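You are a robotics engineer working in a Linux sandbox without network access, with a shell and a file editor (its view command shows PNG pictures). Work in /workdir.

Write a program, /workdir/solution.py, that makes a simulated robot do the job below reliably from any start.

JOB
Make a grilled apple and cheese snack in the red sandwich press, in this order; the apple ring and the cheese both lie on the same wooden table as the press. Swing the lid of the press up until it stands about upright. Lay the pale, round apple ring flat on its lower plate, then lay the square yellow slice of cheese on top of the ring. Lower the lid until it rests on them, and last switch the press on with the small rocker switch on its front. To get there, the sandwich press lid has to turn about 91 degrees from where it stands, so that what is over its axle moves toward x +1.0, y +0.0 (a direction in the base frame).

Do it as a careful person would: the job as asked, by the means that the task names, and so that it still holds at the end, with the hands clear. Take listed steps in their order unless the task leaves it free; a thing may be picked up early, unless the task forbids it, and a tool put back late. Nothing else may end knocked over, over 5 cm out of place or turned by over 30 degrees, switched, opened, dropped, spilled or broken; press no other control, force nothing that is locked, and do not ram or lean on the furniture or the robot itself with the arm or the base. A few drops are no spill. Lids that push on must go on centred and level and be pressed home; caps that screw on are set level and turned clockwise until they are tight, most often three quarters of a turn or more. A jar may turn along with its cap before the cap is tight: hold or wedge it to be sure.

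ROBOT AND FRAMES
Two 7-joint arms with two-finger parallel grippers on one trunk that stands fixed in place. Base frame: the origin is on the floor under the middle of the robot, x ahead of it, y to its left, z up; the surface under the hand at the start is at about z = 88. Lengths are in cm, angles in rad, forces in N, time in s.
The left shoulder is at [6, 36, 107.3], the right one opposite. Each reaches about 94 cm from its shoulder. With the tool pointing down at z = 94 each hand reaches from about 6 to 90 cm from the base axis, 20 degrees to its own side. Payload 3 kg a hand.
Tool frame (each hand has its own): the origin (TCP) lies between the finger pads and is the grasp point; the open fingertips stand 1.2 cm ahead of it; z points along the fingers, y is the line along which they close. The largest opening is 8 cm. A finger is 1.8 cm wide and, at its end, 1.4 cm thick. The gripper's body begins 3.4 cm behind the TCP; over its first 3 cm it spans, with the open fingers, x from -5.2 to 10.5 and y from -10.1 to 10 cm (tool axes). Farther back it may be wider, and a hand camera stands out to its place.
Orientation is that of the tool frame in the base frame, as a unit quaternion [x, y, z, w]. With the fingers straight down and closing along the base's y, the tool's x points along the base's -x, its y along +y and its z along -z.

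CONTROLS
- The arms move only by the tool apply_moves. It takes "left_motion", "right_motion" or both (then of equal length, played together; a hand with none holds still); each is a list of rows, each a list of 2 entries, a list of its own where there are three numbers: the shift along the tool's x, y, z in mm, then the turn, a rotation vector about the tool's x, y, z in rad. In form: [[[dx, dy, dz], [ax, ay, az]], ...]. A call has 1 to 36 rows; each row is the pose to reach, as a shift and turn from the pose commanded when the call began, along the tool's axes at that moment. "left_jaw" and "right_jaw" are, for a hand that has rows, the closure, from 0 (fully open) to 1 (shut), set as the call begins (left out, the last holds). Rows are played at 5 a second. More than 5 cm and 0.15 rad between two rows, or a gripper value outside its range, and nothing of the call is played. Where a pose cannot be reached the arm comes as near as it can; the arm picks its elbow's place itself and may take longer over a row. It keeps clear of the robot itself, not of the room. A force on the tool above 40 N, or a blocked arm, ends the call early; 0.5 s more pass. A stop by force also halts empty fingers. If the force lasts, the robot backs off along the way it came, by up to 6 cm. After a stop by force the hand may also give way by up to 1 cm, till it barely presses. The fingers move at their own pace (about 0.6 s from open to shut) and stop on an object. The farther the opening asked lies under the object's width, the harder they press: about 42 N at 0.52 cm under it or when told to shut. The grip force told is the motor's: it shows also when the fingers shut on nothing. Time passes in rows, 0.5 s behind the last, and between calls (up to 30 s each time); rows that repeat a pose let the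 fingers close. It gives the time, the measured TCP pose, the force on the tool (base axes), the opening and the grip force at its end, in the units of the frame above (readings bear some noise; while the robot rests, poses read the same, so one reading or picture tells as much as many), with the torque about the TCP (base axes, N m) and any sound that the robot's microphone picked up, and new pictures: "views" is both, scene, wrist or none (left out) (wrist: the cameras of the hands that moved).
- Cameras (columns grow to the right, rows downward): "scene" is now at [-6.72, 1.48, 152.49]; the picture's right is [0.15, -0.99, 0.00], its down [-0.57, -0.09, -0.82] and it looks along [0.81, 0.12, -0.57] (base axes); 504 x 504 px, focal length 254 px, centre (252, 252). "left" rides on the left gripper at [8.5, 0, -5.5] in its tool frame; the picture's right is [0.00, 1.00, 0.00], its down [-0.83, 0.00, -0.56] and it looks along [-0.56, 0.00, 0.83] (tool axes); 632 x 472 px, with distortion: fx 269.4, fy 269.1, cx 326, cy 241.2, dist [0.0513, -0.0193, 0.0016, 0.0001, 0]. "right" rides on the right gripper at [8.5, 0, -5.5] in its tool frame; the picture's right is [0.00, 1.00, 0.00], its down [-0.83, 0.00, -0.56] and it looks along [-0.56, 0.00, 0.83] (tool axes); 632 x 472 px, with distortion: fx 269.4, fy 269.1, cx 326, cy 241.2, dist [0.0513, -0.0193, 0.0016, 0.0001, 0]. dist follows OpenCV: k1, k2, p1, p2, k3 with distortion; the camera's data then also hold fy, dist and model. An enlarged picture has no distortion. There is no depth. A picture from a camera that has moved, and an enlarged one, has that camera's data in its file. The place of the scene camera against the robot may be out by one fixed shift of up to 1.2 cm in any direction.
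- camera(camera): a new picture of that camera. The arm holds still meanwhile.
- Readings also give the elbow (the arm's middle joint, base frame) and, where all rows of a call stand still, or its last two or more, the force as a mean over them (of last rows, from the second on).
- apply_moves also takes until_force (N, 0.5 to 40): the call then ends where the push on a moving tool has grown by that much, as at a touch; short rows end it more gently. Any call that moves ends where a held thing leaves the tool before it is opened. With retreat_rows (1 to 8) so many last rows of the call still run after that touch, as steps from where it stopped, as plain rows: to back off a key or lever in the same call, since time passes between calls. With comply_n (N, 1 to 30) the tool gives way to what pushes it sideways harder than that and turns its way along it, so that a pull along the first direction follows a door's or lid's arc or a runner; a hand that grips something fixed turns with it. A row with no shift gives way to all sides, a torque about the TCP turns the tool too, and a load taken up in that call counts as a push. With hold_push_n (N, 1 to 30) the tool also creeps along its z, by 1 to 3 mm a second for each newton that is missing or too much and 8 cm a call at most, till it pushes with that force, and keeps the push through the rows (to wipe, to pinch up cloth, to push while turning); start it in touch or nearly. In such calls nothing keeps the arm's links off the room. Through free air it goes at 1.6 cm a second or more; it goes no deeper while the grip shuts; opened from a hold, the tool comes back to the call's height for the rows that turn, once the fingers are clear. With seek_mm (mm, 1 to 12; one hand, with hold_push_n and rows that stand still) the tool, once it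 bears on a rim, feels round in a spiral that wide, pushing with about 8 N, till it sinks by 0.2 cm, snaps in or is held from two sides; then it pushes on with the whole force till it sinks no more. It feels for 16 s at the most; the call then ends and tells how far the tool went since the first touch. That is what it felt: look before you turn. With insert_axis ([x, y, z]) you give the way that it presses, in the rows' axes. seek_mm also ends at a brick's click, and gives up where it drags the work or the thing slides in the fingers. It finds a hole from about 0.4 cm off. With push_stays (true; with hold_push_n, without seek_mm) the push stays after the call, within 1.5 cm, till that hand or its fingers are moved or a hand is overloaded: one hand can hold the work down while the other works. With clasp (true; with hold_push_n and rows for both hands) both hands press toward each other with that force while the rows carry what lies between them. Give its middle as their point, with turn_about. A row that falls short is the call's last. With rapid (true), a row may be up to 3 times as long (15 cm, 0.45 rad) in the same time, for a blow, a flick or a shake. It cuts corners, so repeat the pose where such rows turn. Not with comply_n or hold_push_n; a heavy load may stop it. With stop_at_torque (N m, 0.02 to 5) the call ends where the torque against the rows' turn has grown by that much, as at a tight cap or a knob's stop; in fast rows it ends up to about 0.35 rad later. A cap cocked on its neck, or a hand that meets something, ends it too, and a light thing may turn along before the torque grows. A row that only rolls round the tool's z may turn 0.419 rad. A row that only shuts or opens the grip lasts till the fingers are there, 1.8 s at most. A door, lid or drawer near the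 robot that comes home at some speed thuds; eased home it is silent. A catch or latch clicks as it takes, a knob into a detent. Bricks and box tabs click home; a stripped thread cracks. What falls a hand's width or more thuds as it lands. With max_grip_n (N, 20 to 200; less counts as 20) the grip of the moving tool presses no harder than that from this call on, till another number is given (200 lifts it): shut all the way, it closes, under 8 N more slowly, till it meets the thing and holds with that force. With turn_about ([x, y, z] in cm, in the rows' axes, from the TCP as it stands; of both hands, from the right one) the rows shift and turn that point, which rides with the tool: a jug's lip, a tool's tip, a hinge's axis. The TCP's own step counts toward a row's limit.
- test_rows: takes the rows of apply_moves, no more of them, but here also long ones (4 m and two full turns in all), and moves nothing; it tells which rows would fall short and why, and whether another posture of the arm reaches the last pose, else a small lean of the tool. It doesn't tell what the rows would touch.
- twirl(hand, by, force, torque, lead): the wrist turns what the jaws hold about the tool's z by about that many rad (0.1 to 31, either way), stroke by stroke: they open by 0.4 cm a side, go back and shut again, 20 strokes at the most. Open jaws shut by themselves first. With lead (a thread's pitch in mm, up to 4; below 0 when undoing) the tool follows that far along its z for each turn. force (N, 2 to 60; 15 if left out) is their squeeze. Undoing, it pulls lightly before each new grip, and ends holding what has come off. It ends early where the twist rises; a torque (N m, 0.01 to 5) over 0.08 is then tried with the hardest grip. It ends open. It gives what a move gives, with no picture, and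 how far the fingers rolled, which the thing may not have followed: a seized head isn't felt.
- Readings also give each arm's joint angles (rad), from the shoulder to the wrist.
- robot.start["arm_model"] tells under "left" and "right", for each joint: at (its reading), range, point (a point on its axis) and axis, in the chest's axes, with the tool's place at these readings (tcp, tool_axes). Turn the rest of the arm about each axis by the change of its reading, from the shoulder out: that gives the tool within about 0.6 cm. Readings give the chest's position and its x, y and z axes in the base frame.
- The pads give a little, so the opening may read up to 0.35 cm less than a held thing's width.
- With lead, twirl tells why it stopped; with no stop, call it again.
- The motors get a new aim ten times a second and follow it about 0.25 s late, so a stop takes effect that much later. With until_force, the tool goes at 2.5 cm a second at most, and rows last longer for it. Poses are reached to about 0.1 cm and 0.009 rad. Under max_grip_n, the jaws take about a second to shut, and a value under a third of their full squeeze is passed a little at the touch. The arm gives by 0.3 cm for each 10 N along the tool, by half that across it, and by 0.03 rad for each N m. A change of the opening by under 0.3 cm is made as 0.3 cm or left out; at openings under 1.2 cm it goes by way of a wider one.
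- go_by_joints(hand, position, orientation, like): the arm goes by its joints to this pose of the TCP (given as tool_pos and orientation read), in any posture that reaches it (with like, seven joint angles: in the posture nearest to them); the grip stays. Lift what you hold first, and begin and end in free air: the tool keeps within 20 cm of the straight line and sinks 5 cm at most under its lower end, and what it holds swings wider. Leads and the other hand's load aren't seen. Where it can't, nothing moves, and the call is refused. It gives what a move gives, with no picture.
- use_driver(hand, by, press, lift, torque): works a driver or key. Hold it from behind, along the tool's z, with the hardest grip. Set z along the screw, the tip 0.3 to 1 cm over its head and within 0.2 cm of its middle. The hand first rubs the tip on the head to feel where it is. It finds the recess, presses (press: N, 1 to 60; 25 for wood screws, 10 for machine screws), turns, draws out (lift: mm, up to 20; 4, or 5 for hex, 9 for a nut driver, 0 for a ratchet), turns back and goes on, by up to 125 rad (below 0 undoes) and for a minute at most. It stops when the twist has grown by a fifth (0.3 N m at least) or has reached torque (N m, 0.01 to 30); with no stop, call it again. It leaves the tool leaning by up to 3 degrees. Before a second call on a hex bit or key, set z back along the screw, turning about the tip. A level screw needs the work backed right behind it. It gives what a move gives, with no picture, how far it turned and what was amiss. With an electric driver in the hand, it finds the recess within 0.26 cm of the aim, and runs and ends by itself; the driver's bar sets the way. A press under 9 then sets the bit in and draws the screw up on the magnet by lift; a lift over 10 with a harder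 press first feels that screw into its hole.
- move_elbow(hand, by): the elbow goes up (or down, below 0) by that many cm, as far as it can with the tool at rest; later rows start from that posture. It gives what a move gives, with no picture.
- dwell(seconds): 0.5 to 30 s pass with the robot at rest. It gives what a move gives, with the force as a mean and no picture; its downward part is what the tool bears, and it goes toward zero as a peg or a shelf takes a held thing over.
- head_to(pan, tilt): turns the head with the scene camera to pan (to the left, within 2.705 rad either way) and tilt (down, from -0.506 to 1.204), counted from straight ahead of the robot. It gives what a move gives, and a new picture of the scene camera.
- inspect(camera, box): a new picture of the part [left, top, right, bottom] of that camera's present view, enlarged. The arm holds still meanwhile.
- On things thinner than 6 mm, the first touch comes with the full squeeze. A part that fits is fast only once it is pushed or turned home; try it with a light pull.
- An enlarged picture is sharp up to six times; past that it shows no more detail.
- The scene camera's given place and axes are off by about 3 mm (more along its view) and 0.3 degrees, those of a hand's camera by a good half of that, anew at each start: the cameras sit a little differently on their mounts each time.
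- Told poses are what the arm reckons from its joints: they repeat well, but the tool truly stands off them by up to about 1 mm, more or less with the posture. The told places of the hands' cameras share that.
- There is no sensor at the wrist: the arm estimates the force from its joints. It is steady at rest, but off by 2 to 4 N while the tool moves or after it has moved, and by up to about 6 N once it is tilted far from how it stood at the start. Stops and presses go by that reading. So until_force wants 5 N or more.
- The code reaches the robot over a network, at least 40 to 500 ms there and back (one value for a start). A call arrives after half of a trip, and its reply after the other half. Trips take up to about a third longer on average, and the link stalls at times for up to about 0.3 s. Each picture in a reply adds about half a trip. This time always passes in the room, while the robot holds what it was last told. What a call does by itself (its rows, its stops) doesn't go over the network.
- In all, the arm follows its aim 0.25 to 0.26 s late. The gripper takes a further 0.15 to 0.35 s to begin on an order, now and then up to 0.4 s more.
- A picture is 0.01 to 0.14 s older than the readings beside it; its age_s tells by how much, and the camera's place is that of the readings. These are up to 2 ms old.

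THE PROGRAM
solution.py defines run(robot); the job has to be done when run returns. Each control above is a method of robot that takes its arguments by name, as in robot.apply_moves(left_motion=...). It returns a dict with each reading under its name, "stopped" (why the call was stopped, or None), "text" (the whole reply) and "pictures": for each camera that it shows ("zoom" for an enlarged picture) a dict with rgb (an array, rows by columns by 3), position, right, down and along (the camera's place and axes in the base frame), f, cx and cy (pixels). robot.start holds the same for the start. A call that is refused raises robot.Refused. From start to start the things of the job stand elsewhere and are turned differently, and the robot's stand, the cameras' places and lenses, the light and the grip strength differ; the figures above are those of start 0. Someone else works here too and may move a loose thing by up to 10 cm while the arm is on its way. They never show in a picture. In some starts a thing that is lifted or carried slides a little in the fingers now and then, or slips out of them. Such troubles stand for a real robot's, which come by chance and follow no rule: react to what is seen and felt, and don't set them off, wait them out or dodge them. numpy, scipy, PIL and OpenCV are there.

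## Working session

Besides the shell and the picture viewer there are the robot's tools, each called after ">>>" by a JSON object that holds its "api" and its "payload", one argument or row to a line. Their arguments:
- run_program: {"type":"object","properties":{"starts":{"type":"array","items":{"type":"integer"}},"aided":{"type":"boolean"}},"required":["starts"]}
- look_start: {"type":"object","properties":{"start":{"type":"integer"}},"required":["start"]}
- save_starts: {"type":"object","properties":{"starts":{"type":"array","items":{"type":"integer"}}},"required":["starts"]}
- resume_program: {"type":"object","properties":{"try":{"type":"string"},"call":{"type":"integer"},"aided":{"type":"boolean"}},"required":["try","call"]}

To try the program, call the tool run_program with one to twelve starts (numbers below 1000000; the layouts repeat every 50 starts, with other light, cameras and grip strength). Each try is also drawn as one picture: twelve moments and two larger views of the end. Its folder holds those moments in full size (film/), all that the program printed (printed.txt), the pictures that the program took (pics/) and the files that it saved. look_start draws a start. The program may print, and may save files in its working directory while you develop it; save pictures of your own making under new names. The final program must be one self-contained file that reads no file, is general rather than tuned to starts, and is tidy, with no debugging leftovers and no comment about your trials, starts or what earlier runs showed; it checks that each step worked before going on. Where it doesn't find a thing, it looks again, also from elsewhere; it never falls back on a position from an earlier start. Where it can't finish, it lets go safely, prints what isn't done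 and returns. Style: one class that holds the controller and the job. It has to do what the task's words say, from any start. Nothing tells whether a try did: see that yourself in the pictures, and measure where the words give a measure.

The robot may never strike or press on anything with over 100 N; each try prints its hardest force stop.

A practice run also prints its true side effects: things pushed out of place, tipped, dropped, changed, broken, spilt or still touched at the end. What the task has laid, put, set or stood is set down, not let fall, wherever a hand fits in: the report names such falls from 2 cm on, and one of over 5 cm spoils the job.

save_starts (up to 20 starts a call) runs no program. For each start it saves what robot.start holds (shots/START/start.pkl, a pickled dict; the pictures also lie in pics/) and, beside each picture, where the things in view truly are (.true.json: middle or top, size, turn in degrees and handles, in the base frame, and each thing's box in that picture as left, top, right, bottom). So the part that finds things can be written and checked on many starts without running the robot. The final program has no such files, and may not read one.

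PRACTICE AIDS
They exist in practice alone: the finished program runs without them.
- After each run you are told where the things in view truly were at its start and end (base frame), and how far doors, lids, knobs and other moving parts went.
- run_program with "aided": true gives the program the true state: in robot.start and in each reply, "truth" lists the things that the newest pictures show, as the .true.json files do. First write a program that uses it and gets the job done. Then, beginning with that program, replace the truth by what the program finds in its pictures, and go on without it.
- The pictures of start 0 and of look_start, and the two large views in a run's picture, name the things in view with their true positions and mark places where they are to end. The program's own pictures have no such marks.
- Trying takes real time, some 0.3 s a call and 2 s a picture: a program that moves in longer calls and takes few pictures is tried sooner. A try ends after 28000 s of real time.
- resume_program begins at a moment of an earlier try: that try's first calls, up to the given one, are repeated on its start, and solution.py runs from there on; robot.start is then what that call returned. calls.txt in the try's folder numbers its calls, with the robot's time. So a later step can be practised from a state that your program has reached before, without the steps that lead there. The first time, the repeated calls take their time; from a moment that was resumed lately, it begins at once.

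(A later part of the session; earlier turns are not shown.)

View /workdir/v/a.png

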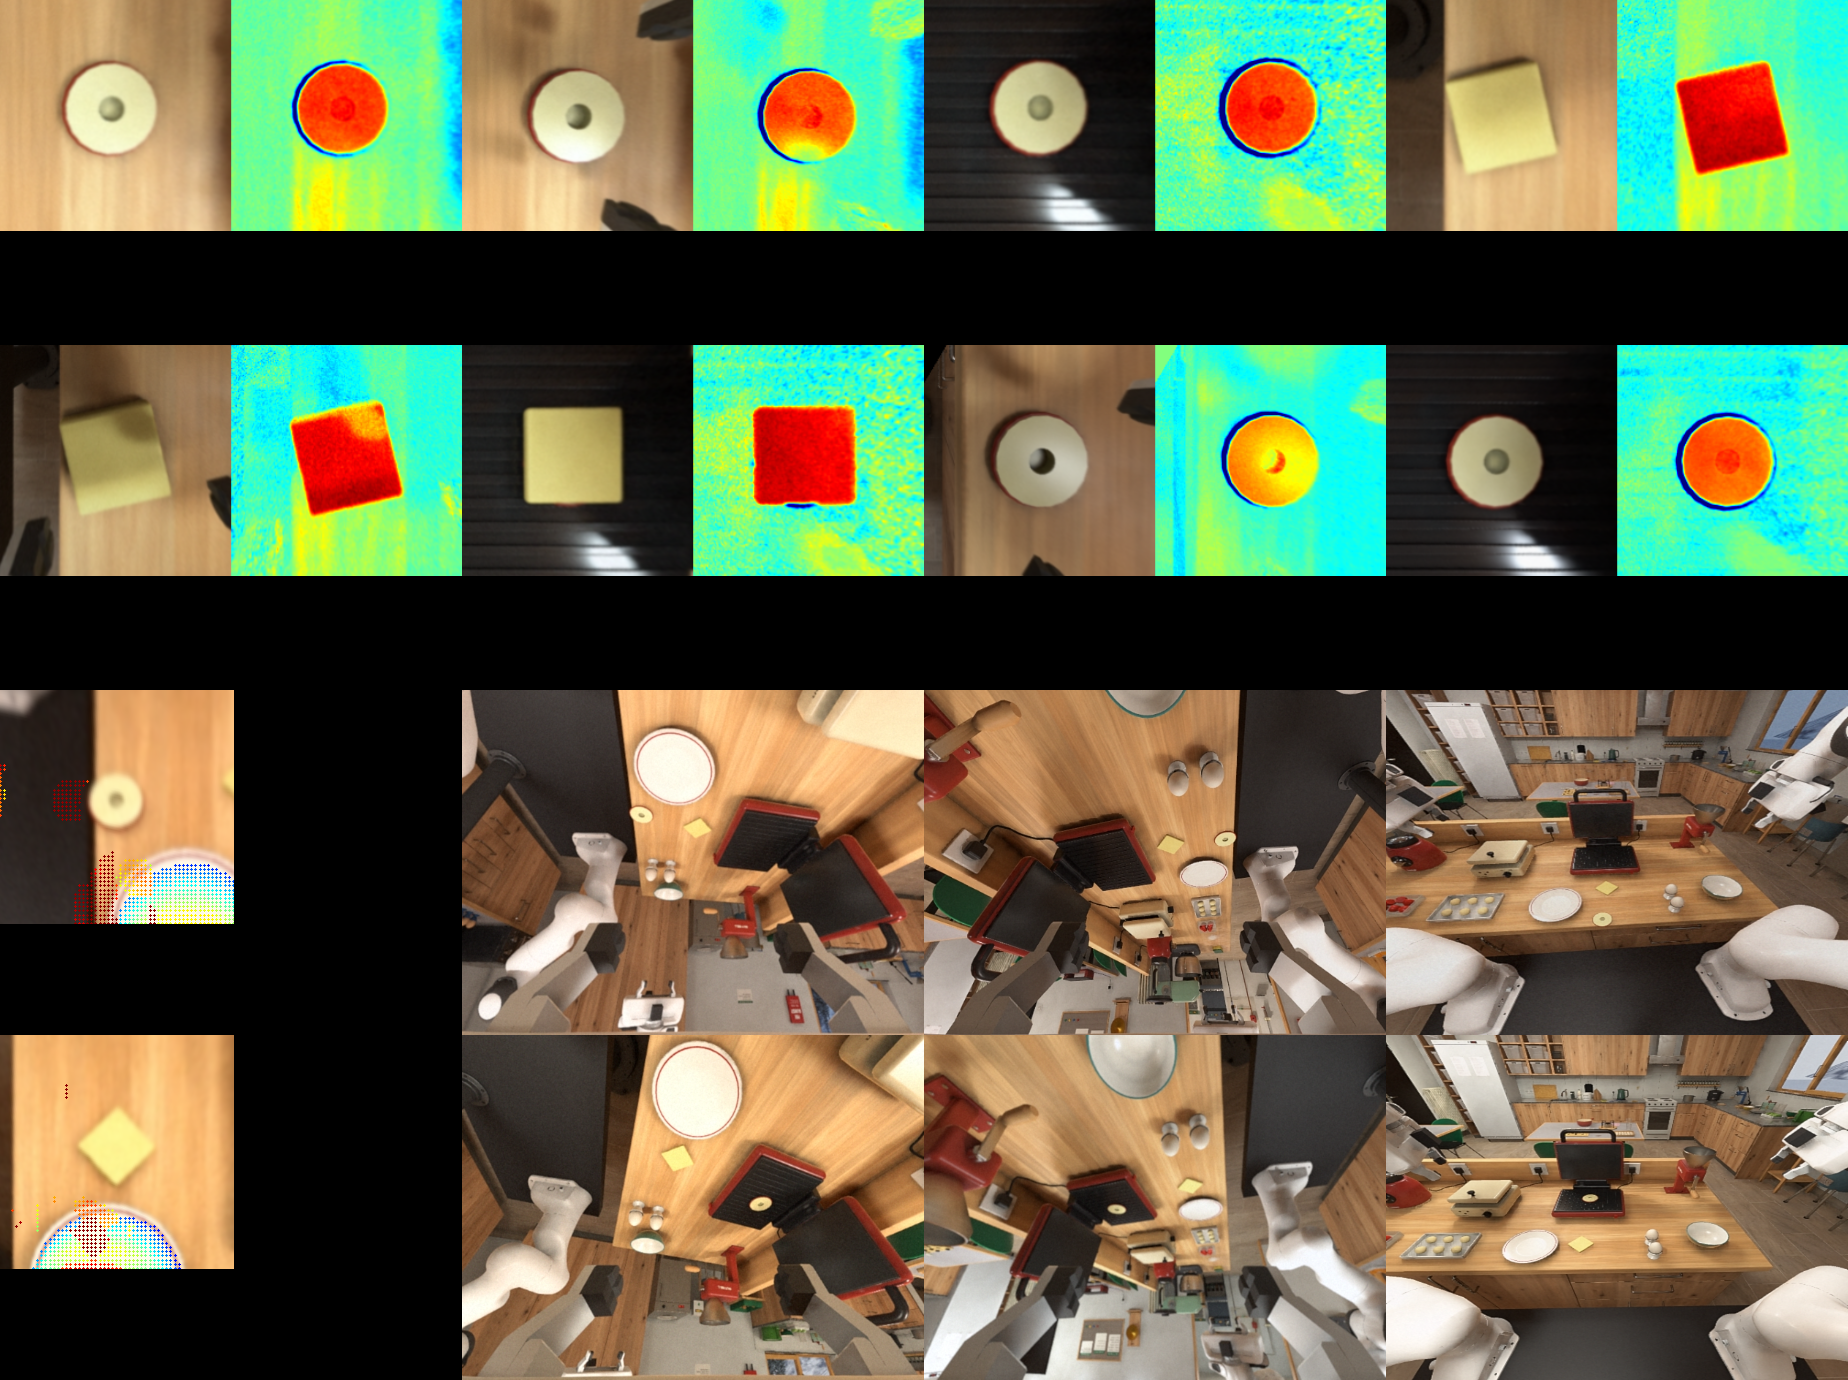

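```bash
cd /workdir && ls && wc -l main.py dbg.py && cat main.py
```

```text
base.py
dbg.py
ev.py
ex1.py
ex2.py
ex3.py
ex4.py
ex5.py
ex6.py
geo.py
kin.py
lst.py
main.py
mont.py
parts.pkl
per.py
pics
runs
shots
sm.sh
solution.py
start0
sw.pkl
t1.py
t10.py
t2.py
t3.py
t4.py
t5.py
t6.py
t7.py
t8.py
t9.py
v
viz.py
  578 main.py
   45 dbg.py
  623 total
"""Grill an apple ring with cheese: open the press, stack the food, close it, switch it on.

Lengths are in cm, angles in degrees, forces in N. A pose is (position, rotation matrix).
The press frame has its origin on the floor under the middle of the hinge, x toward the back.
"""
import cv2
import numpy as np
from scipy.spatial.transform import Rotation

TABLE = 88.0
UP = np.array([0.0, 0.0, 1.0])
SIDE = {"left": 1, "right": -1}
SHOULDER = {"left": (6.0, 36.0), "right": (6.0, -36.0)}

# The press as rounded boxes: low corner, high corner, rounding, rides on the lid, is red.
PRESS = [
    ((-24.85, -14.85, 89.0), (-2.1, 14.85, 92.6), 1.65, False, True),     # base shell
    ((-23.65, -13.7, 92.4), (-3.25, 13.7, 93.55), 0.35, False, False),    # lower plate
    ((-24.85, -14.85, 95.55), (-2.1, 14.85, 100.05), 1.85, True, True),   # lid shell
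    ((-23.65, -13.7, 94.8), (-3.25, 13.7, 95.8), 0.35, True, False),      # upper plate
    ((-31.1, -10.4, 95.5), (-29.0, 10.4, 97.6), 1.04, True, False),       # handle bar
    ((-30.0, 9.35, 95.85), (-23.0, 11.45, 97.95), 1.04, True, False),     # its two arms
    ((-30.0, -11.45, 95.85), (-23.0, -9.35, 97.95), 1.04, True, False),
]
LOW, HIGH, ROUNDING, ON_LID, IS_RED = (np.array(column) for column in zip(*PRESS))
HINGE = np.array([0.0, 0.0, 95.1])
BAR = np.array([-30.05, 0.0, 96.55])
PLATE = np.array([-13.5, 0.0, 93.8])
ROCKER = np.array([-25.85, -11.0, 90.1])
LAMP = np.array([-25.0, -8.4, 90.8])
LID_UPRIGHT, LID_ON_FOOD = 100.0, 3.1

# Thickness, area of the yellow top, and the share of its bounding rectangle that this fills.
FOOD = {"apple ring": (0.6, 31.0, 0.79), "cheese": (0.9, 43.0, 0.97)}
GRASP_HEIGHT = 1.35

# The open hand in its tool frame, as boxes that reach back along the wrist.
HAND = np.array([
    ((-0.9, 4.0, -30), (0.9, 5.4, 1.2)), ((-0.9, -5.4, -30), (0.9, -4.0, 1.2)),
    ((-1.0, -6.7, -30), (1.0, 6.7, -1.2)), ((-1.85, -10.1, -30), (1.85, 10.1, -3.45)),
    ((-5.2, -2.0, -30), (3.2, 2.0, -4.4)), ((0.0, -1.3, -30), (10.6, 1.3, -4.8)),
])


class Cook:
    def __init__(self, robot):
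        self.robot = robot
        self.state = robot.start
        self.aim = {hand: self.measured(hand) for hand in SIDE}
        self.press = None      # x and y of the hinge, yaw, lid angle
        self.wood = {}         # hue of the table, for each camera
        self.stack = None      # where the ring lies on the plate
        self.busy = None       # the hand that is away from its parking place

    # ------------------------------------------------------------------ geometry

    @staticmethod
    def turn(axis, degrees):
        return Rotation.from_euler(axis, degrees, degrees=True).as_matrix()

    def pointing(self, pitch=90.0, yaw=0.0, roll=0.0):
        """Fingers `pitch` below level toward `yaw`; at no roll the camera is on the near side."""
        return self.turn("z", yaw) @ self.turn("y", pitch + 90) @ self.turn("z", roll)

    @staticmethod
    def backed(pose, distance):
        return pose[0] - distance * pose[1][:, 2], pose[1]

    @staticmethod
    def raised(pose, height):
        return pose[0] + height * UP, pose[1]

    @staticmethod
    def box_distance(points, low, high, rounding=0.0):
        out = np.abs(points - (low + high) / 2) - (high - low) / 2 + rounding
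        inside = np.minimum(out.max(-1, keepdims=True), 0)
        return (np.linalg.norm(np.maximum(out, 0), axis=-1, keepdims=True) + inside - rounding)[..., 0]

    def on_press(self, point):
        return np.asarray(point, float) @ self.turn("z", self.press[2]).T + [*self.press[:2], 0]

    def press_distance(self, points, press):
        """Signed distance of the points from each part of the press, as parts by points."""
        local = (points - [*press[:2], 0]) @ self.turn("z", press[2])
        local = np.where(ON_LID[:, None, None], (local - HINGE) @ self.turn("y", press[3]) + HINGE, local)
        return self.box_distance(local, LOW[:, None], HIGH[:, None], ROUNDING[:, None, None])

    # -------------------------------------------------------------------- motion

    def measured(self, hand):
        return (np.array(self.state[hand + "_tool_pos"], float),
                Rotation.from_quat(self.state[hand + "_orientation"]).as_matrix())

    def move(self, hand, *poses, step=4.0, hold=0, width=None, touching=False, **options):
        """Go through the poses, `step` cm a row. Tells whether the hand got there unstopped."""
        path, (p, r) = [], self.aim[hand]
        for q, s in poses:
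            spin = Rotation.from_matrix(r.T @ s).as_rotvec()
            count = max(1, int(np.ceil(max(np.linalg.norm(q - p) / step, np.linalg.norm(spin) / 0.13))))
            path += [(p + (q - p) * k, r @ Rotation.from_rotvec(spin * k).as_matrix())
                     for k in np.arange(1, count + 1) / count]
            p, r = q, s
        path += [(p, r)] * hold
        if width is not None:
            options[hand + "_jaw"] = 1 - width / 8
        for first in range(0, len(path), 36):
            (p, r), part = self.aim[hand], path[first:first + 36]
            rows = [[(10 * (q - p) @ r).tolist(), Rotation.from_matrix(r.T @ s).as_rotvec().tolist()]
                    for q, s in part]
            self.state = self.robot.apply_moves(**{hand + "_motion": rows}, **options)
            self.aim[hand] = part[-1]
            p, r = self.measured(hand)
            miss = np.linalg.norm(p - part[-1][0]) + 12 * Rotation.from_matrix(r.T @ part[-1][1]).magnitude()
            failed = bool(self.state["stopped"]) or miss > 2.0
            if failed or (miss > 0.4 and not touching):
                self.aim[hand] = p, r
            if failed:
                return False
        return True

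    def travel(self, hand, *poses, **options):
        if not self.move(hand, *poses, **options):
            raise RuntimeError(f"the {hand} hand did not get through ({self.state['stopped'] or 'out of reach'})")

    def set_width(self, hand, width, **options):
        self.move(hand, self.aim[hand], width=width, hold=6, touching=True, **options)
        return self.state[hand + "_grip_width"]

    def park(self, hand):
        """Up and out to its own side, with the camera on the table in front of the press."""
        place = np.array([34.0, 36.0 * SIDE[hand], 130.0])
        ahead = self.on_press([-32, -4, TABLE]) - place
        slant = np.degrees(np.arctan2(np.hypot(*ahead[:2]), -ahead[2]))
        facing = self.pointing(min(90, 110 - slant), np.degrees(np.arctan2(ahead[1], ahead[0])))
        p, r = self.aim[hand]
        above = np.array([min(p[0], place[0] + 20), p[1], max(p[2], 122)])
        self.travel(hand, (np.array([*p[:2], max(p[2], 110)]), r), (above, self.half_upright(r)),
                    (place, facing), width=8.0)
        self.busy = None

    def half_upright(self, rotation):
        """Halfway between a rotation and fingers down, so that wide turns unwind the way they came."""
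        spin = Rotation.from_matrix(self.pointing().T @ rotation).as_rotvec()
        return self.pointing() @ Rotation.from_rotvec(spin / 2).as_matrix()

    def bring(self, hand, pose, width=8.0):
        """From the parking place to a pose over the table, coming down on it from above."""
        self.busy = hand
        p, r = pose
        above = np.array([np.clip(p[0], 36, 54), p[1], max(p[2], 122)])
        self.travel(hand, (above, self.half_upright(r)), (np.array([*p[:2], max(p[2], 110)]), r), pose,
                    width=width, hold=2)

    # ------------------------------------------------------------------- cameras

    def look(self, camera):
        return dict(self.robot.camera(camera=camera)["pictures"][camera], camera=camera)

    @staticmethod
    def lens(picture):
        matrix = np.array([[picture["f"], 0, picture["cx"] - 0.5],
                           [0, picture.get("fy", picture["f"]), picture["cy"] - 0.5], [0, 0, 1]])
        axes = np.array([picture["right"], picture["down"], picture["along"]], float)
        return matrix, np.array(picture.get("dist", np.zeros(5)), float), axes

    def rays(self, picture, pixels):
        matrix, distortion, axes = self.lens(picture)
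        flat = cv2.undistortPoints(pixels.reshape(-1, 1, 2), matrix, distortion)[:, 0]
        rays = np.c_[flat, np.ones(len(flat))] @ axes
        return rays / np.linalg.norm(rays, axis=1, keepdims=True)

    def colours(self, picture, points):
        """The colour that the picture shows at each point of a grid; black where out of view."""
        matrix, (k1, k2, p1, p2, k3), axes = self.lens(picture)
        x, y, depth = np.moveaxis((points - picture["position"]) @ axes.T, -1, 0)
        x, y = x / np.maximum(depth, 1e-3), y / np.maximum(depth, 1e-3)
        r = np.minimum(x * x + y * y, 3.0)
        gain = 1 + r * (k1 + r * (k2 + r * k3))
        u = (x * gain + 2 * p1 * x * y + p2 * (r + 2 * x * x)) * matrix[0, 0] + matrix[0, 2]
        v = (y * gain + 2 * p2 * x * y + p1 * (r + 2 * y * y)) * matrix[1, 1] + matrix[1, 2]
        pixels = np.where((r < 3.0)[..., None], np.stack([u, v], -1), -9).astype(np.float32)
        smooth = cv2.GaussianBlur(picture["rgb"].astype(np.float32), (0, 0), 0.8)
        return cv2.remap(smooth, pixels, None, cv2.INTER_LINEAR)

    @staticmethod
    def grid(centre, radius, cell):
        """A level square of points around the centre, x along the columns and y along the rows."""
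        ticks = np.arange(-radius, radius + cell / 2, cell)
        return np.stack([*np.meshgrid(ticks, ticks), np.zeros((len(ticks),) * 2)], -1) + centre

    @staticmethod
    def red(colours):
        r, g, b = np.moveaxis(colours, -1, 0)
        return (r > 30) & (g < 0.58 * r) & (g - b < 0.28 * (r - b))

    def learn_wood(self, picture):
        """Note the table's colour in this camera, against which food and crockery stand out."""
        colours = self.colours(picture, self.grid(self.on_press([-38, -8, TABLE]), 14, 0.5)).reshape(-1, 3)
        r, g, b = colours[(colours[:, 0] > 60) & (colours[:, 0] < 250)].T
        if len(r) > 300:
            self.wood[picture["camera"]] = np.median((g - b) / np.maximum(r - b, 1)), np.median(1 - b / r)

    # ----------------------------------------------------------- finding the press

    def outline_rays(self, picture, press):
        """Sight lines along red or black edges near the press: origin, direction, outward, is red."""
        image = cv2.GaussianBlur(picture["rgb"].astype(np.float32), (0, 0), 0.8)
        gx, gy = cv2.Sobel(image, -1, 1, 0), cv2.Sobel(image, -1, 0, 1)
        v, u = np.nonzero(cv2.Canny(gx.astype(np.int16), gy.astype(np.int16), 25, 50, L2gradient=True))
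        pixels = np.c_[u, v].astype(float)
        middle = np.array([*press[:2], 0]) + self.turn("z", press[2]) @ [-13, 0, 103] - picture["position"]
        near = np.flatnonzero(np.linalg.norm(np.cross(middle, self.rays(picture, pixels)), axis=1) < 31)
        near = near[::1 + len(near) // 12000]
        pixels, v, u = pixels[near], v[near], u[near]
        strength = np.hypot(gx, gy)
        channel = strength[v, u].argmax(1)
        normal = np.c_[gx[v, u, channel], gy[v, u, channel]] / strength[v, u, channel][:, None]

        def at(field, offset):
            return cv2.remap(field, (pixels + offset * normal)[None].astype(np.float32), None, cv2.INTER_LINEAR)[0]

        before, peak, after = (at(strength.max(2), offset) for offset in (-1, 0, 1))
        shift = (before - after) / np.minimum(2 * (before - 2 * peak + after), -1e-6)
        pixels += normal * np.clip(shift, -0.7, 0.7)[:, None]
        rays = self.rays(picture, pixels)
        outward = np.cross(self.rays(picture, pixels + normal[:, ::-1] * [1, -1]), rays)
        outward /= np.linalg.norm(outward, axis=1, keepdims=True)
        outward *= np.sign(((self.rays(picture, pixels + normal) - rays) * outward).sum(1, keepdims=True))
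        found = []
        for sign in (1, -1):
            inner, outer = at(image, -2.5 * sign), at(image, 2.5 * sign)
            warmth = inner[:, 0] - inner[:, 1]
            red = self.red(inner) & ~self.red(outer)
            black = ((inner[:, 0] < 110) & (warmth < 22) & (outer[:, 0] > inner[:, 0] + 15)
                     & (outer[:, 0] - outer[:, 1] > warmth + 12))
            origin = np.broadcast_to(picture["position"], rays.shape)
            found.append(np.c_[origin, rays, sign * outward, red][red | black])
        found = np.concatenate(found)
        return found[::1 + len(found) // 1000]

    def outline_misfit(self, lines, press):
        """By how much each sight line misses grazing the press, where, and on which part."""
        origin, ray, outward, red = lines[:, :3], lines[:, 3:6], lines[:, 6:9], lines[:, 9] > 0
        depth = np.full((len(PRESS), len(lines), 1), 64.0)
        for stride in 32 / 2.0 ** np.arange(11):
            points = origin + ray * depth
            slope = self.press_distance(points + 0.01 * ray, press) - self.press_distance(points, press)
            depth -= stride * np.sign(slope)[..., None]
        miss = self.press_distance(points, press)
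        points = points + outward * (1 - miss)[..., None]
        fits = (IS_RED[:, None] == red) & (self.press_distance(points, press) > 0.8)
        miss = np.where(fits, miss, 50.0)
        index = np.abs(miss).argmin(0), np.arange(len(lines))
        return miss[index], points[index], index

    def fit_press(self, pictures, guess, tolerances=(1, 0.6, 0.4, 0.25, 0.2, 0.15, 0.15), any_lid=False):
        """Shift the model until its outline lies on the pictures' edges; keep it if enough do."""
        press = np.array(guess, float)
        lines = np.concatenate([self.outline_rays(picture, press) for picture in pictures])
        if len(lines) < 100:
            return False
        if any_lid:
            press[3] = max(range(0, 101, 4), key=lambda lid: np.exp(
                -self.outline_misfit(lines[::3], [*press[:3], lid])[0] ** 2).sum())
        for tolerance in tolerances:
            miss, points, index = self.outline_misfit(lines, press)
            weight = 1 / (1 + (miss / tolerance) ** 2) ** 2
            here = self.press_distance(points, press)[index]
            slopes = np.array([self.press_distance(points, press + nudge)[index] - here
                               for nudge in 0.01 * np.eye(4)]) / 0.01
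            press -= np.linalg.solve(slopes * weight @ slopes.T + 0.3 * np.eye(4), slopes * weight @ miss)
        close = np.abs(miss) < 0.35
        self.quality = close.mean(), (close & ON_LID[index[0]]).sum() / len(lines), len(lines)
        if close.mean() < 0.2:
            return False
        self.press = press
        return True

    def find_press(self):
        """The shut press is the one red patch of its size; the hand cameras then fix its pose."""
        for head in (None, (0.0, 0.7), (0.5, 0.7), (-0.5, 0.7)):
            if head:
                self.robot.head_to(pan=head[0], tilt=head[1])
            hands = [self.look(hand) for hand in SIDE]
            for picture in [self.look("scene")] + hands:
                grid = self.grid([65, 0, 98.5], 60, 0.5)
                mask = self.red(self.colours(picture, grid)).astype(np.uint8)
                for contour in cv2.findContours(mask, cv2.RETR_EXTERNAL, cv2.CHAIN_APPROX_SIMPLE)[0]:
                    centre, size, angle = cv2.minAreaRect(contour)
                    if not 450 < cv2.contourArea(contour) / 4 < 1100 or max(size) / 2 > 42:
                        continue
                    yaw = (angle + 45) % 90 - 45
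                    hinge = grid[0, 0] + [centre[0] / 2, centre[1] / 2, 0] + self.turn("z", yaw) @ [13.5, 0, 0]
                    if self.fit_press(hands, [*hinge[:2], yaw, 0], (3, 2, 2, 1.5, 1, 1, 0.6, 0.4, 0.3, 0.2)):
                        return
        raise RuntimeError("the sandwich press was not found")

    def survey(self):
        """With both hands parked, look from all sides and bring the press's pose up to date."""
        if self.busy:
            self.park(self.busy)
        pictures = [self.look(camera) for camera in ("left", "right", "scene")]
        if not (self.fit_press(pictures[:2], self.press, any_lid=True)
                or self.fit_press(pictures[:2], self.press, (6, 5, 4, 3, 2, 2, 1.5, 1, 0.6, 0.4, 0.2))):
            self.find_press()
        for picture in pictures:
            self.learn_wood(picture)
        return pictures

    # ------------------------------------------------------------ finding the food

    def spot(self, picture, name, centre, radius):
        """Look for a piece that lies flat at the centre's height. Gives its foot point and yaw."""
        thickness, area, fill = FOOD[name]
        cell = 0.08 if radius < 15 else 0.2
        grid = self.grid(centre, radius, cell)
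        hue = self.wood[picture["camera"]][0]
        mask = True
        for height in (thickness,) if name == "apple ring" else (0.1, thickness - 0.1):
            r, g, b = np.moveaxis(self.colours(picture, grid + height * UP), -1, 0)
            mask = mask & (g - b - hue * (r - b) > 0.028 * (r + 40)) & (r - b > 0.12 * r) & (r > 50)
        mask = cv2.morphologyEx(mask.astype(np.uint8), cv2.MORPH_OPEN, np.ones((3, 3), np.uint8))
        best, least = None, 1.0
        for contour in cv2.findContours(mask, cv2.RETR_EXTERNAL, cv2.CHAIN_APPROX_SIMPLE)[0]:
            hull = cv2.convexHull(contour)
            middle, size, yaw = cv2.minAreaRect(hull)
            if min(size) * cell < 4:
                continue
            covered = cv2.contourArea(hull)
            error = np.linalg.norm([np.log(covered * cell ** 2 / area) / 0.35, np.log(size[0] / size[1]) / 0.3,
                                    (covered / size[0] / size[1] - fill) / 0.11,
                                    (1 - cv2.contourArea(contour) / covered) / 0.3])
            foot = grid[0, 0] + [middle[0] * cell, middle[1] * cell, 0]
            out = np.linalg.norm(grid - foot, axis=-1)
            self.hole = np.median(g[out < 0.7]) / (np.median(g[abs(out - 1.4) < 0.25]) + 1)
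            holed = self.hole < 0.955
            if error < least and holed == (name == "apple ring"):
                best, least = (foot, yaw), error
                self.besthole = self.hole
        self.least = least
        return best

    def spot_anywhere(self, pictures, name):
        """Look for a piece on the lower plate, then on the table."""
        for picture in pictures:
            found = self.spot(picture, name, self.on_press(PLATE), 12)
            if found:
                return found
        for picture in pictures:
            found = self.spot(picture, name, self.on_press([-30, -4, TABLE]), 42)
            if found:
                return found
        return None

    def search(self, pictures, name):
        """Find a piece in the pictures, or else by looking closer from above."""
        found = self.spot_anywhere(pictures, name)
        for x, y in ((-34, 0), (-34, -20), (-34, 20), (-20, 0), (-44, 0), (-20, -20), (-20, 20)):
            if found:
                break
            place = self.on_press([x, y, 114])
            hand = "left" if place[1] > 0 else "right"
            self.bring(hand, (place, self.pointing()))
            found = self.spot_anywhere([self.look(hand)], name)
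            self.park(hand)
        if not found:
            raise RuntimeError(f"the {name} was not found")
        return found

    def obstacles(self, pictures, centre, other):
        """The top points of what stands around a piece: the press, crockery and the other piece."""
        grid = self.grid(centre, 14, 0.5)
        top = np.zeros(grid.shape[:2])
        for height in np.arange(0.75, 14, 0.5):
            layer = grid + height * UP
            pale, bare = 0, False
            for picture in pictures:
                r, g, b = np.moveaxis(self.colours(picture, layer), -1, 0)
                saturation = (r - b) / np.maximum(r, 1) / self.wood[picture["camera"]][1]
                pale = pale + ((saturation < 0.7) & (r > 110))
                bare = bare | ((saturation > 0.85) & (r > 60) & (g > 0.6 * r))
            solid = (pale >= 2) & ~bare & (np.linalg.norm(grid - centre, axis=-1) > 4.5)
            solid |= self.press_distance(layer.reshape(-1, 3), self.press).min(0).reshape(top.shape) < 0
            top[solid] = centre[2] + height + 0.25
        if other is not None:
            beside = np.linalg.norm((grid - other)[..., :2], axis=-1) < 4.0
            top[beside] = np.maximum(top[beside], other[2] + 0.9)
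        return np.c_[grid[top > 0][:, :2], top[top > 0]]

    def choose_grasp(self, name, centre, yaw, obstacles):
        """The hand's yaw and its offset along the piece that leave the most room."""
        if name == "cheese":
            options = [((yaw + quarter + 180) % 360 - 180 + skew, offset, 0.04 * abs(skew) + 0.25 * abs(offset))
                       for quarter in (0, 90, 180, 270) for skew in (0, -7, 7, -13, 13)
                       for offset in (0, -1, 1, -1.8, 1.8)]
        else:
            options = [(angle, 0, 0) for angle in range(-120, 121, 10)]

        def room(angle, offset):
            local = (obstacles - centre - GRASP_HEIGHT * UP) @ self.pointing(yaw=angle) - [offset, 0, 0]
            return self.box_distance(local, HAND[:, :1], HAND[:, 1:]).min(initial=2.0)

        angle, offset, _ = max((option for option in options if abs(option[0]) <= 120),
                               key=lambda o: room(*o[:2]) - o[2] - 0.004 * abs(o[0]))
        self.room = room(angle, offset)
        return angle, offset

    # ------------------------------------------------------------------- the lid

    def handle_pose(self, hand, lid):
        """The fingers across the handle bar, with the camera outward, at this angle of the lid."""
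        bar = HINGE + self.turn("y", lid) @ (BAR - HINGE + [0, 5.5 * SIDE[hand], 0])
        facing = self.pointing(np.interp(lid, [40, 100], [55, 30]), self.press[2], 90 * SIDE[hand])
        return self.backed((self.on_press(bar), facing), -0.2)

    def swing_lid(self, goal):
        """Take the handle loosely, so that it can turn in the fingers, and lead it to the goal."""
        hand = "left" if self.press[1] > -1 else "right"
        self.bring(hand, self.backed(self.handle_pose(hand, self.press[3]), 11), width=4.2)
        if not self.fit_press([self.look(hand)], self.press):
            return
        start = np.clip(self.press[3], 0, LID_UPRIGHT)
        grasp = self.handle_pose(hand, start)
        self.travel(hand, self.backed(grasp, 4))
        reached = self.move(hand, grasp, step=0.5, until_force=10, touching=True)
        if reached and 1.6 < self.set_width(hand, 0.0, max_grip_n=20) < 2.8:
            self.set_width(hand, 2.65)
            last = goal if goal > start else goal + 6
            eased = start + (last - start) * (1 - np.cos(np.linspace(0, np.pi, 36))) / 2
            led = self.move(hand, *[self.handle_pose(hand, lid) for lid in eased], touching=True)
            if led and goal < start:
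                self.move(hand, self.handle_pose(hand, goal - 2.3), step=0.25, width=3.6, touching=True)
        self.set_width(hand, 4.4)
        self.travel(hand, self.backed(self.aim[hand], 11), step=2)

    def open_lid(self):
        for _ in range(3):
            self.swing_lid(LID_UPRIGHT)
            self.survey()
            if self.press[3] > 85:
                return
        raise RuntimeError("the lid does not stay up")

    def close_lid(self):
        for _ in range(3):
            self.swing_lid(LID_ON_FOOD)
            self.survey()
            if self.press[3] < LID_ON_FOOD + 2:
                return
        raise RuntimeError("the lid does not come down on the food")

    # ------------------------------------------------------------------ the food

    def pick(self, name):
        """Take a piece by its edges, looking again on the way down. Gives the hand, or None."""
        pictures = self.survey()
        centre, yaw = self.search(pictures, name)
        other = self.spot_anywhere(pictures, next(key for key in FOOD if key != name))
        obstacles = self.obstacles(pictures, centre, other[0] if other else None)
        hand = min(SIDE, key=lambda h: max(np.linalg.norm(place[:2] - SHOULDER[h])
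                                           for place in (centre, self.on_press(PLATE))))
        angle, offset = self.choose_grasp(name, centre, yaw, obstacles)

        def grasp(height):
            facing = self.pointing(yaw=angle)
            return centre + offset * facing[:, 0] + (GRASP_HEIGHT + height) * UP, facing

        self.bring(hand, grasp(11))
        for height in (3.0, 0.0):
            seen = self.spot(self.look(hand), name, centre, 8)
            if not seen or np.linalg.norm(seen[0] - centre) > 2.0:
                return None
            centre = seen[0]
            if height:
                angle, offset = self.choose_grasp(name, *seen, obstacles)
                self.travel(hand, grasp(11))
            if not self.move(hand, grasp(max(height, 1.5)), grasp(height), step=1, hold=2, until_force=8):
                return None
        self.set_width(hand, 0.0 if name == "cheese" else 6.0, max_grip_n=20)
        if not self.holding(hand):
            self.set_width(hand, 8.0)
            return None
        return hand, offset

    def holding(self, hand):
        return self.state[hand + "_grip_force"] > 2.5 and self.state[hand + "_grip_width"] > 5

    def put(self, hand, offset, goal):
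        """Carry the held piece over the goal and set it down there."""
        facing = self.pointing(yaw=self.press[2])
        place = goal + offset * facing[:, 0] + (GRASP_HEIGHT + 0.08) * UP, facing
        over = self.raised(place, 2.0)
        for _ in range(3):
            p, r = self.aim[hand]
            arrived = self.move(hand, (np.array([*p[:2], over[0][2]]), r), over, step=2, hold=2)
            if arrived or not self.holding(hand):
                break
        if self.holding(hand):
            p, r = self.aim[hand]
            below = place if arrived else (np.array([*p[:2], TABLE + GRASP_HEIGHT]), r)
            self.move(hand, below, step=0.4, hold=2, until_force=6)
        self.set_width(hand, 8.0)
        self.travel(hand, self.raised(self.aim[hand], 9), step=2, hold=2)

    def lay(self, name, goal, tolerance):
        for _ in range(6):
            grip = self.pick(name)
            if grip is None:
                continue
            self.put(*grip, goal)
            seen = self.spot(self.look(grip[0]), name, goal, 8)
            if seen and np.linalg.norm(seen[0] - goal) < tolerance:
                return seen[0]
        raise RuntimeError(f"the {name} could not be laid in its place")

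    def lay_ring(self):
        self.stack = self.lay("apple ring", self.on_press(PLATE), 2.5)

    def lay_cheese(self):
        self.lay("cheese", self.stack + FOOD["apple ring"][0] * UP, 1.2)
        self.survey()

    # ---------------------------------------------------------------- the switch

    def lamp_lit(self, hand):
        self.bring(hand, (self.on_press([-40, LAMP[1], 102]), self.pointing(yaw=self.press[2])))
        picture = self.look(hand)
        self.fit_press([picture], self.press)
        y, z = np.meshgrid(np.arange(-2, 2.01, 0.1), np.arange(-0.5, 0.51, 0.1))
        white = self.colours(picture, self.on_press(LAMP + np.stack([0 * y, y, z], -1))).min(-1)
        self.glow = white[:, 12:29].max(), np.median(white, axis=1).max()
        return white[:, 12:29].max() > np.median(white, axis=1).max() + 80

    def push_rocker(self, depth):
        """With one fingertip, from under the handle, press the rocker's lower half."""
        def tip(ahead):
            return (self.on_press(ROCKER + [ahead - 1.13, -4.36, 1.45]),
                    self.pointing(32, self.press[2] - 8, 160))

        self.bring("left", self.backed(tip(-1), 10))
        self.fit_press([self.look("left")], self.press)
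        if self.move("left", self.backed(tip(-1), 10), tip(-1), step=1, hold=1, until_force=8):
            self.move("left", tip(depth), step=0.2, hold=2, touching=True)
        self.travel("left", tip(-1), self.backed(tip(-1), 10), step=1.5)

    def switch_on(self):
        for depth in (0.7, 1.0, 1.4):
            self.push_rocker(depth)
            if self.lamp_lit("left"):
                return
        raise RuntimeError("the press's lamp did not light")

    # ------------------------------------------------------------------- the job

    def get_ready(self):
        self.find_press()
        for hand in SIDE:
            self.park(hand)
        self.survey()

    def cook(self):
        steps = [("find the press", self.get_ready), ("open the lid", self.open_lid),
                 ("lay the apple ring on the plate", self.lay_ring), ("lay the cheese on the ring", self.lay_cheese),
                 ("lower the lid", self.close_lid), ("switch the press on", self.switch_on)]
        for number, (_, step) in enumerate(steps):
            try:
                step()
            except (RuntimeError, self.robot.Refused) as trouble:
                print(f"Stopped: {trouble}. Not done: {'; '.join(name for name, _ in steps[number:])}.")
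                break
        else:
            print("The snack is in the press and the press is on.")
        if self.busy:
            self.park(self.busy)


def run(robot):
    Cook(robot).cook()
```

```bash
cd /workdir && cat dbg.py && cat sm.sh && cat ev.py && cat t10.py && ls runs
```

```text
# ---- development logging only
import pickle, time
_out=[]
def _p(*a): _out.append(' '.join(map(str,a)))
class _Proxy:
    def __init__(s,r): s.r=r; s.start=r.start; s.Refused=r.Refused; s.n=0; s.T={}; s.log=[]; s.note(r.start)
    def note(s,o):
        for t in o.get('truth') or []: s.T[t['name']]=t
    def __getattr__(s,k):
        def f(**kw):
            o=getattr(s.r,k)(**kw); s.n+=1; s.note(o)
            if k=='apply_moves':
                for h in SIDE:
                    if h+'_motion' in kw:
                        _p(f"#{s.n} t={o['time']:.0f} {h[0]} n={len(kw[h+'_motion'])} {o[h+'_tool_pos']} F{o[h+'_contact_force']} w={o[h+'_grip_width']} g={o[h+'_grip_force']} q={np.round(o[h+'_joint angles'],1).tolist()}",
                              'STOP '+str(o['stopped']) if o['stopped'] else '', ' '.join(l for l in o['text'].split('\n') if 'sound' in l or 'heard' in l or 'short' in l))
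            return o
        return f
def _wrap(name,show):
    g=getattr(Cook,name)
    def f(self,*a,**k):
        t=time.process_time(); o=g(self,*a,**k); m=show(self,o,*a,**k)
        if m: _p('   >',name,m,'(%.1fs)'%(time.process_time()-t))
        return o
    setattr(Cook,name,f)
_r=lambda x:np.round(np.array(x,float),2).tolist()
def _fit(c,o,pics,*a,**k):
    l=c.robot.T.get('sandwich press lid'); tr=[*l['pivot'][:2],np.degrees(np.arctan2(-l['axis'][0],l['axis'][1])),l['now']] if l else None
    c.robot.log.append(('fit',[p.get('n') for p in pics],tr))
    return f"{o} {[p['camera'][0] for p in pics]} {_r(c.press) if c.press is not None else None} err {_r(c.press-tr) if tr and c.press is not None else None} q {_r(getattr(c,'quality',0))}"
def _spot(c,o,pic,name,centre,radius):
    t=c.robot.T.get('apple ring' if name=='apple ring' else 'raclette cheese')
    c.robot.log.append(('spot',pic.get('n'),name,centre,radius,t,dict(c.wood)))
    if o is None: return None if radius==12 else f"{name} {pic['camera']} r{radius} NONE true {t and t['centre']}"
    return f"{name} {pic['camera']} r{radius} {_r(o[0])} e={c.least:.2f} h={c.besthole:.2f}"+(f" err {_r(o[0]+[0,0,FOOD[name][0]/2]-t['centre'])} dyaw {(o[1]-t['yaw']+45)%90-45:.0f}" if t else '')
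def _look(c,o,cam): o['n']=c.robot.n
_wrap('fit_press',_fit); _wrap('spot',_spot); _wrap('look',_look)
_wrap('choose_grasp',lambda c,o,*a:f"{_r(o)} room {c.room:.2f} n={len(a[-1])}")
_wrap('lamp_lit',lambda c,o,*a:f"{o} {_r(c.glow)} true {c.robot.T.get('sandwich press switch',{}).get('now')}")
def run(robot):
    p=_Proxy(robot)
    try: Cook(p).cook()
    finally: pickle.dump(p.log,open('log.pkl','wb')); open('log.txt','w').write('\n'.join(_out)+'\n')
#!/bin/bash
# short digest of tries
for d in "$@"; do echo "== $d $(cat $d/printed.txt | tr '\n' ' ')"; grep -E "STOP|NONE|False|heard|choose_grasp|lamp" $d/log.txt | grep -v "None err None" | sed -E 's/q=\[[^]]*\]//; s/; the commanded pose is now the measured one//; s/\([0-9.]+s\)//' | cut -c1-190; done
import pickle,glob,sys,numpy as np,cv2
from viz import load
from main import *
def cook():
    class F: start=pickle.load(open('shots/0/start.pkl','rb'))
    return Cook(F)
def entries(d):
    """log entries with their pictures (the k-th picture call is the k-th saved picture after the start's three)"""
    calls=[l.split() for l in open(d+'/calls.txt')]
    files=sorted(f for f in glob.glob(d+'/pics/*.png') if not f.split('/')[-1].startswith('000_'))
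    idx=[int(c[0]) for c in calls if c[-1] in('camera','inspect','head_to')]
    pic=dict(zip(idx,files))
    def get(n):
        p=load(pic[n]); p['camera']=pic[n][:-4].split('_')[-1]; p['file']=pic[n]; return p
    return pickle.load(open(d+'/log.pkl','rb')),get
def yellow(c,p,centre,radius,h,hue):
    g=c.grid(centre,radius,.08); col=c.colours(p,g+h*UP); r,gg,b=np.moveaxis(col,-1,0)
    y=(gg-b-hue*(r-b))/(r+40)
    return np.hstack([col[:,:,::-1].astype(np.uint8),cv2.applyColorMap(np.clip(128+y*1000,0,255).astype(np.uint8),cv2.COLORMAP_JET)])
import pickle,numpy as np,time,sys
from main import *
from t7 import truth
class Fake:
    Refused=KeyError
    def __init__(s,i): s.start=pickle.load(open(f'shots/{i}/start.pkl','rb'))
    def camera(s,camera): return s.start
    def head_to(s,**k): print('head')
if __name__=='__main__':
  for i in range(35):
    c=Cook(Fake(i)); T=truth(i); t=time.time(); c.find_press(); pv=T['sandwich press lid']['pivot']
    pics=[c.look(k) for k in('left','right','scene')]
    for p in pics: c.learn_wood(p)
    s=f"{i:2d} {(c.press-[pv[0],pv[1],0,0]).round(2)} q{np.round(c.quality,2)[:2]} {time.time()-t:.1f}s"
    for n,m in(('apple ring',)*2,('cheese','raclette cheese')):
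        s+=' | '
        for p in pics:
            o=c.spot(p,n,c.on_press([-30,-4,TABLE]),42)
            s+=' --   ' if o is None else ' %.1f/%.2f'%(np.linalg.norm((o[0]-T[m]['centre'])[:2]),c.besthole)
    print(s)
003_start0
004_start0
005_start0
006_start0
007_start0
008_start0
009_start0
010_start1
010_start11
010_start20
010_start21
010_start4
010_start9
```

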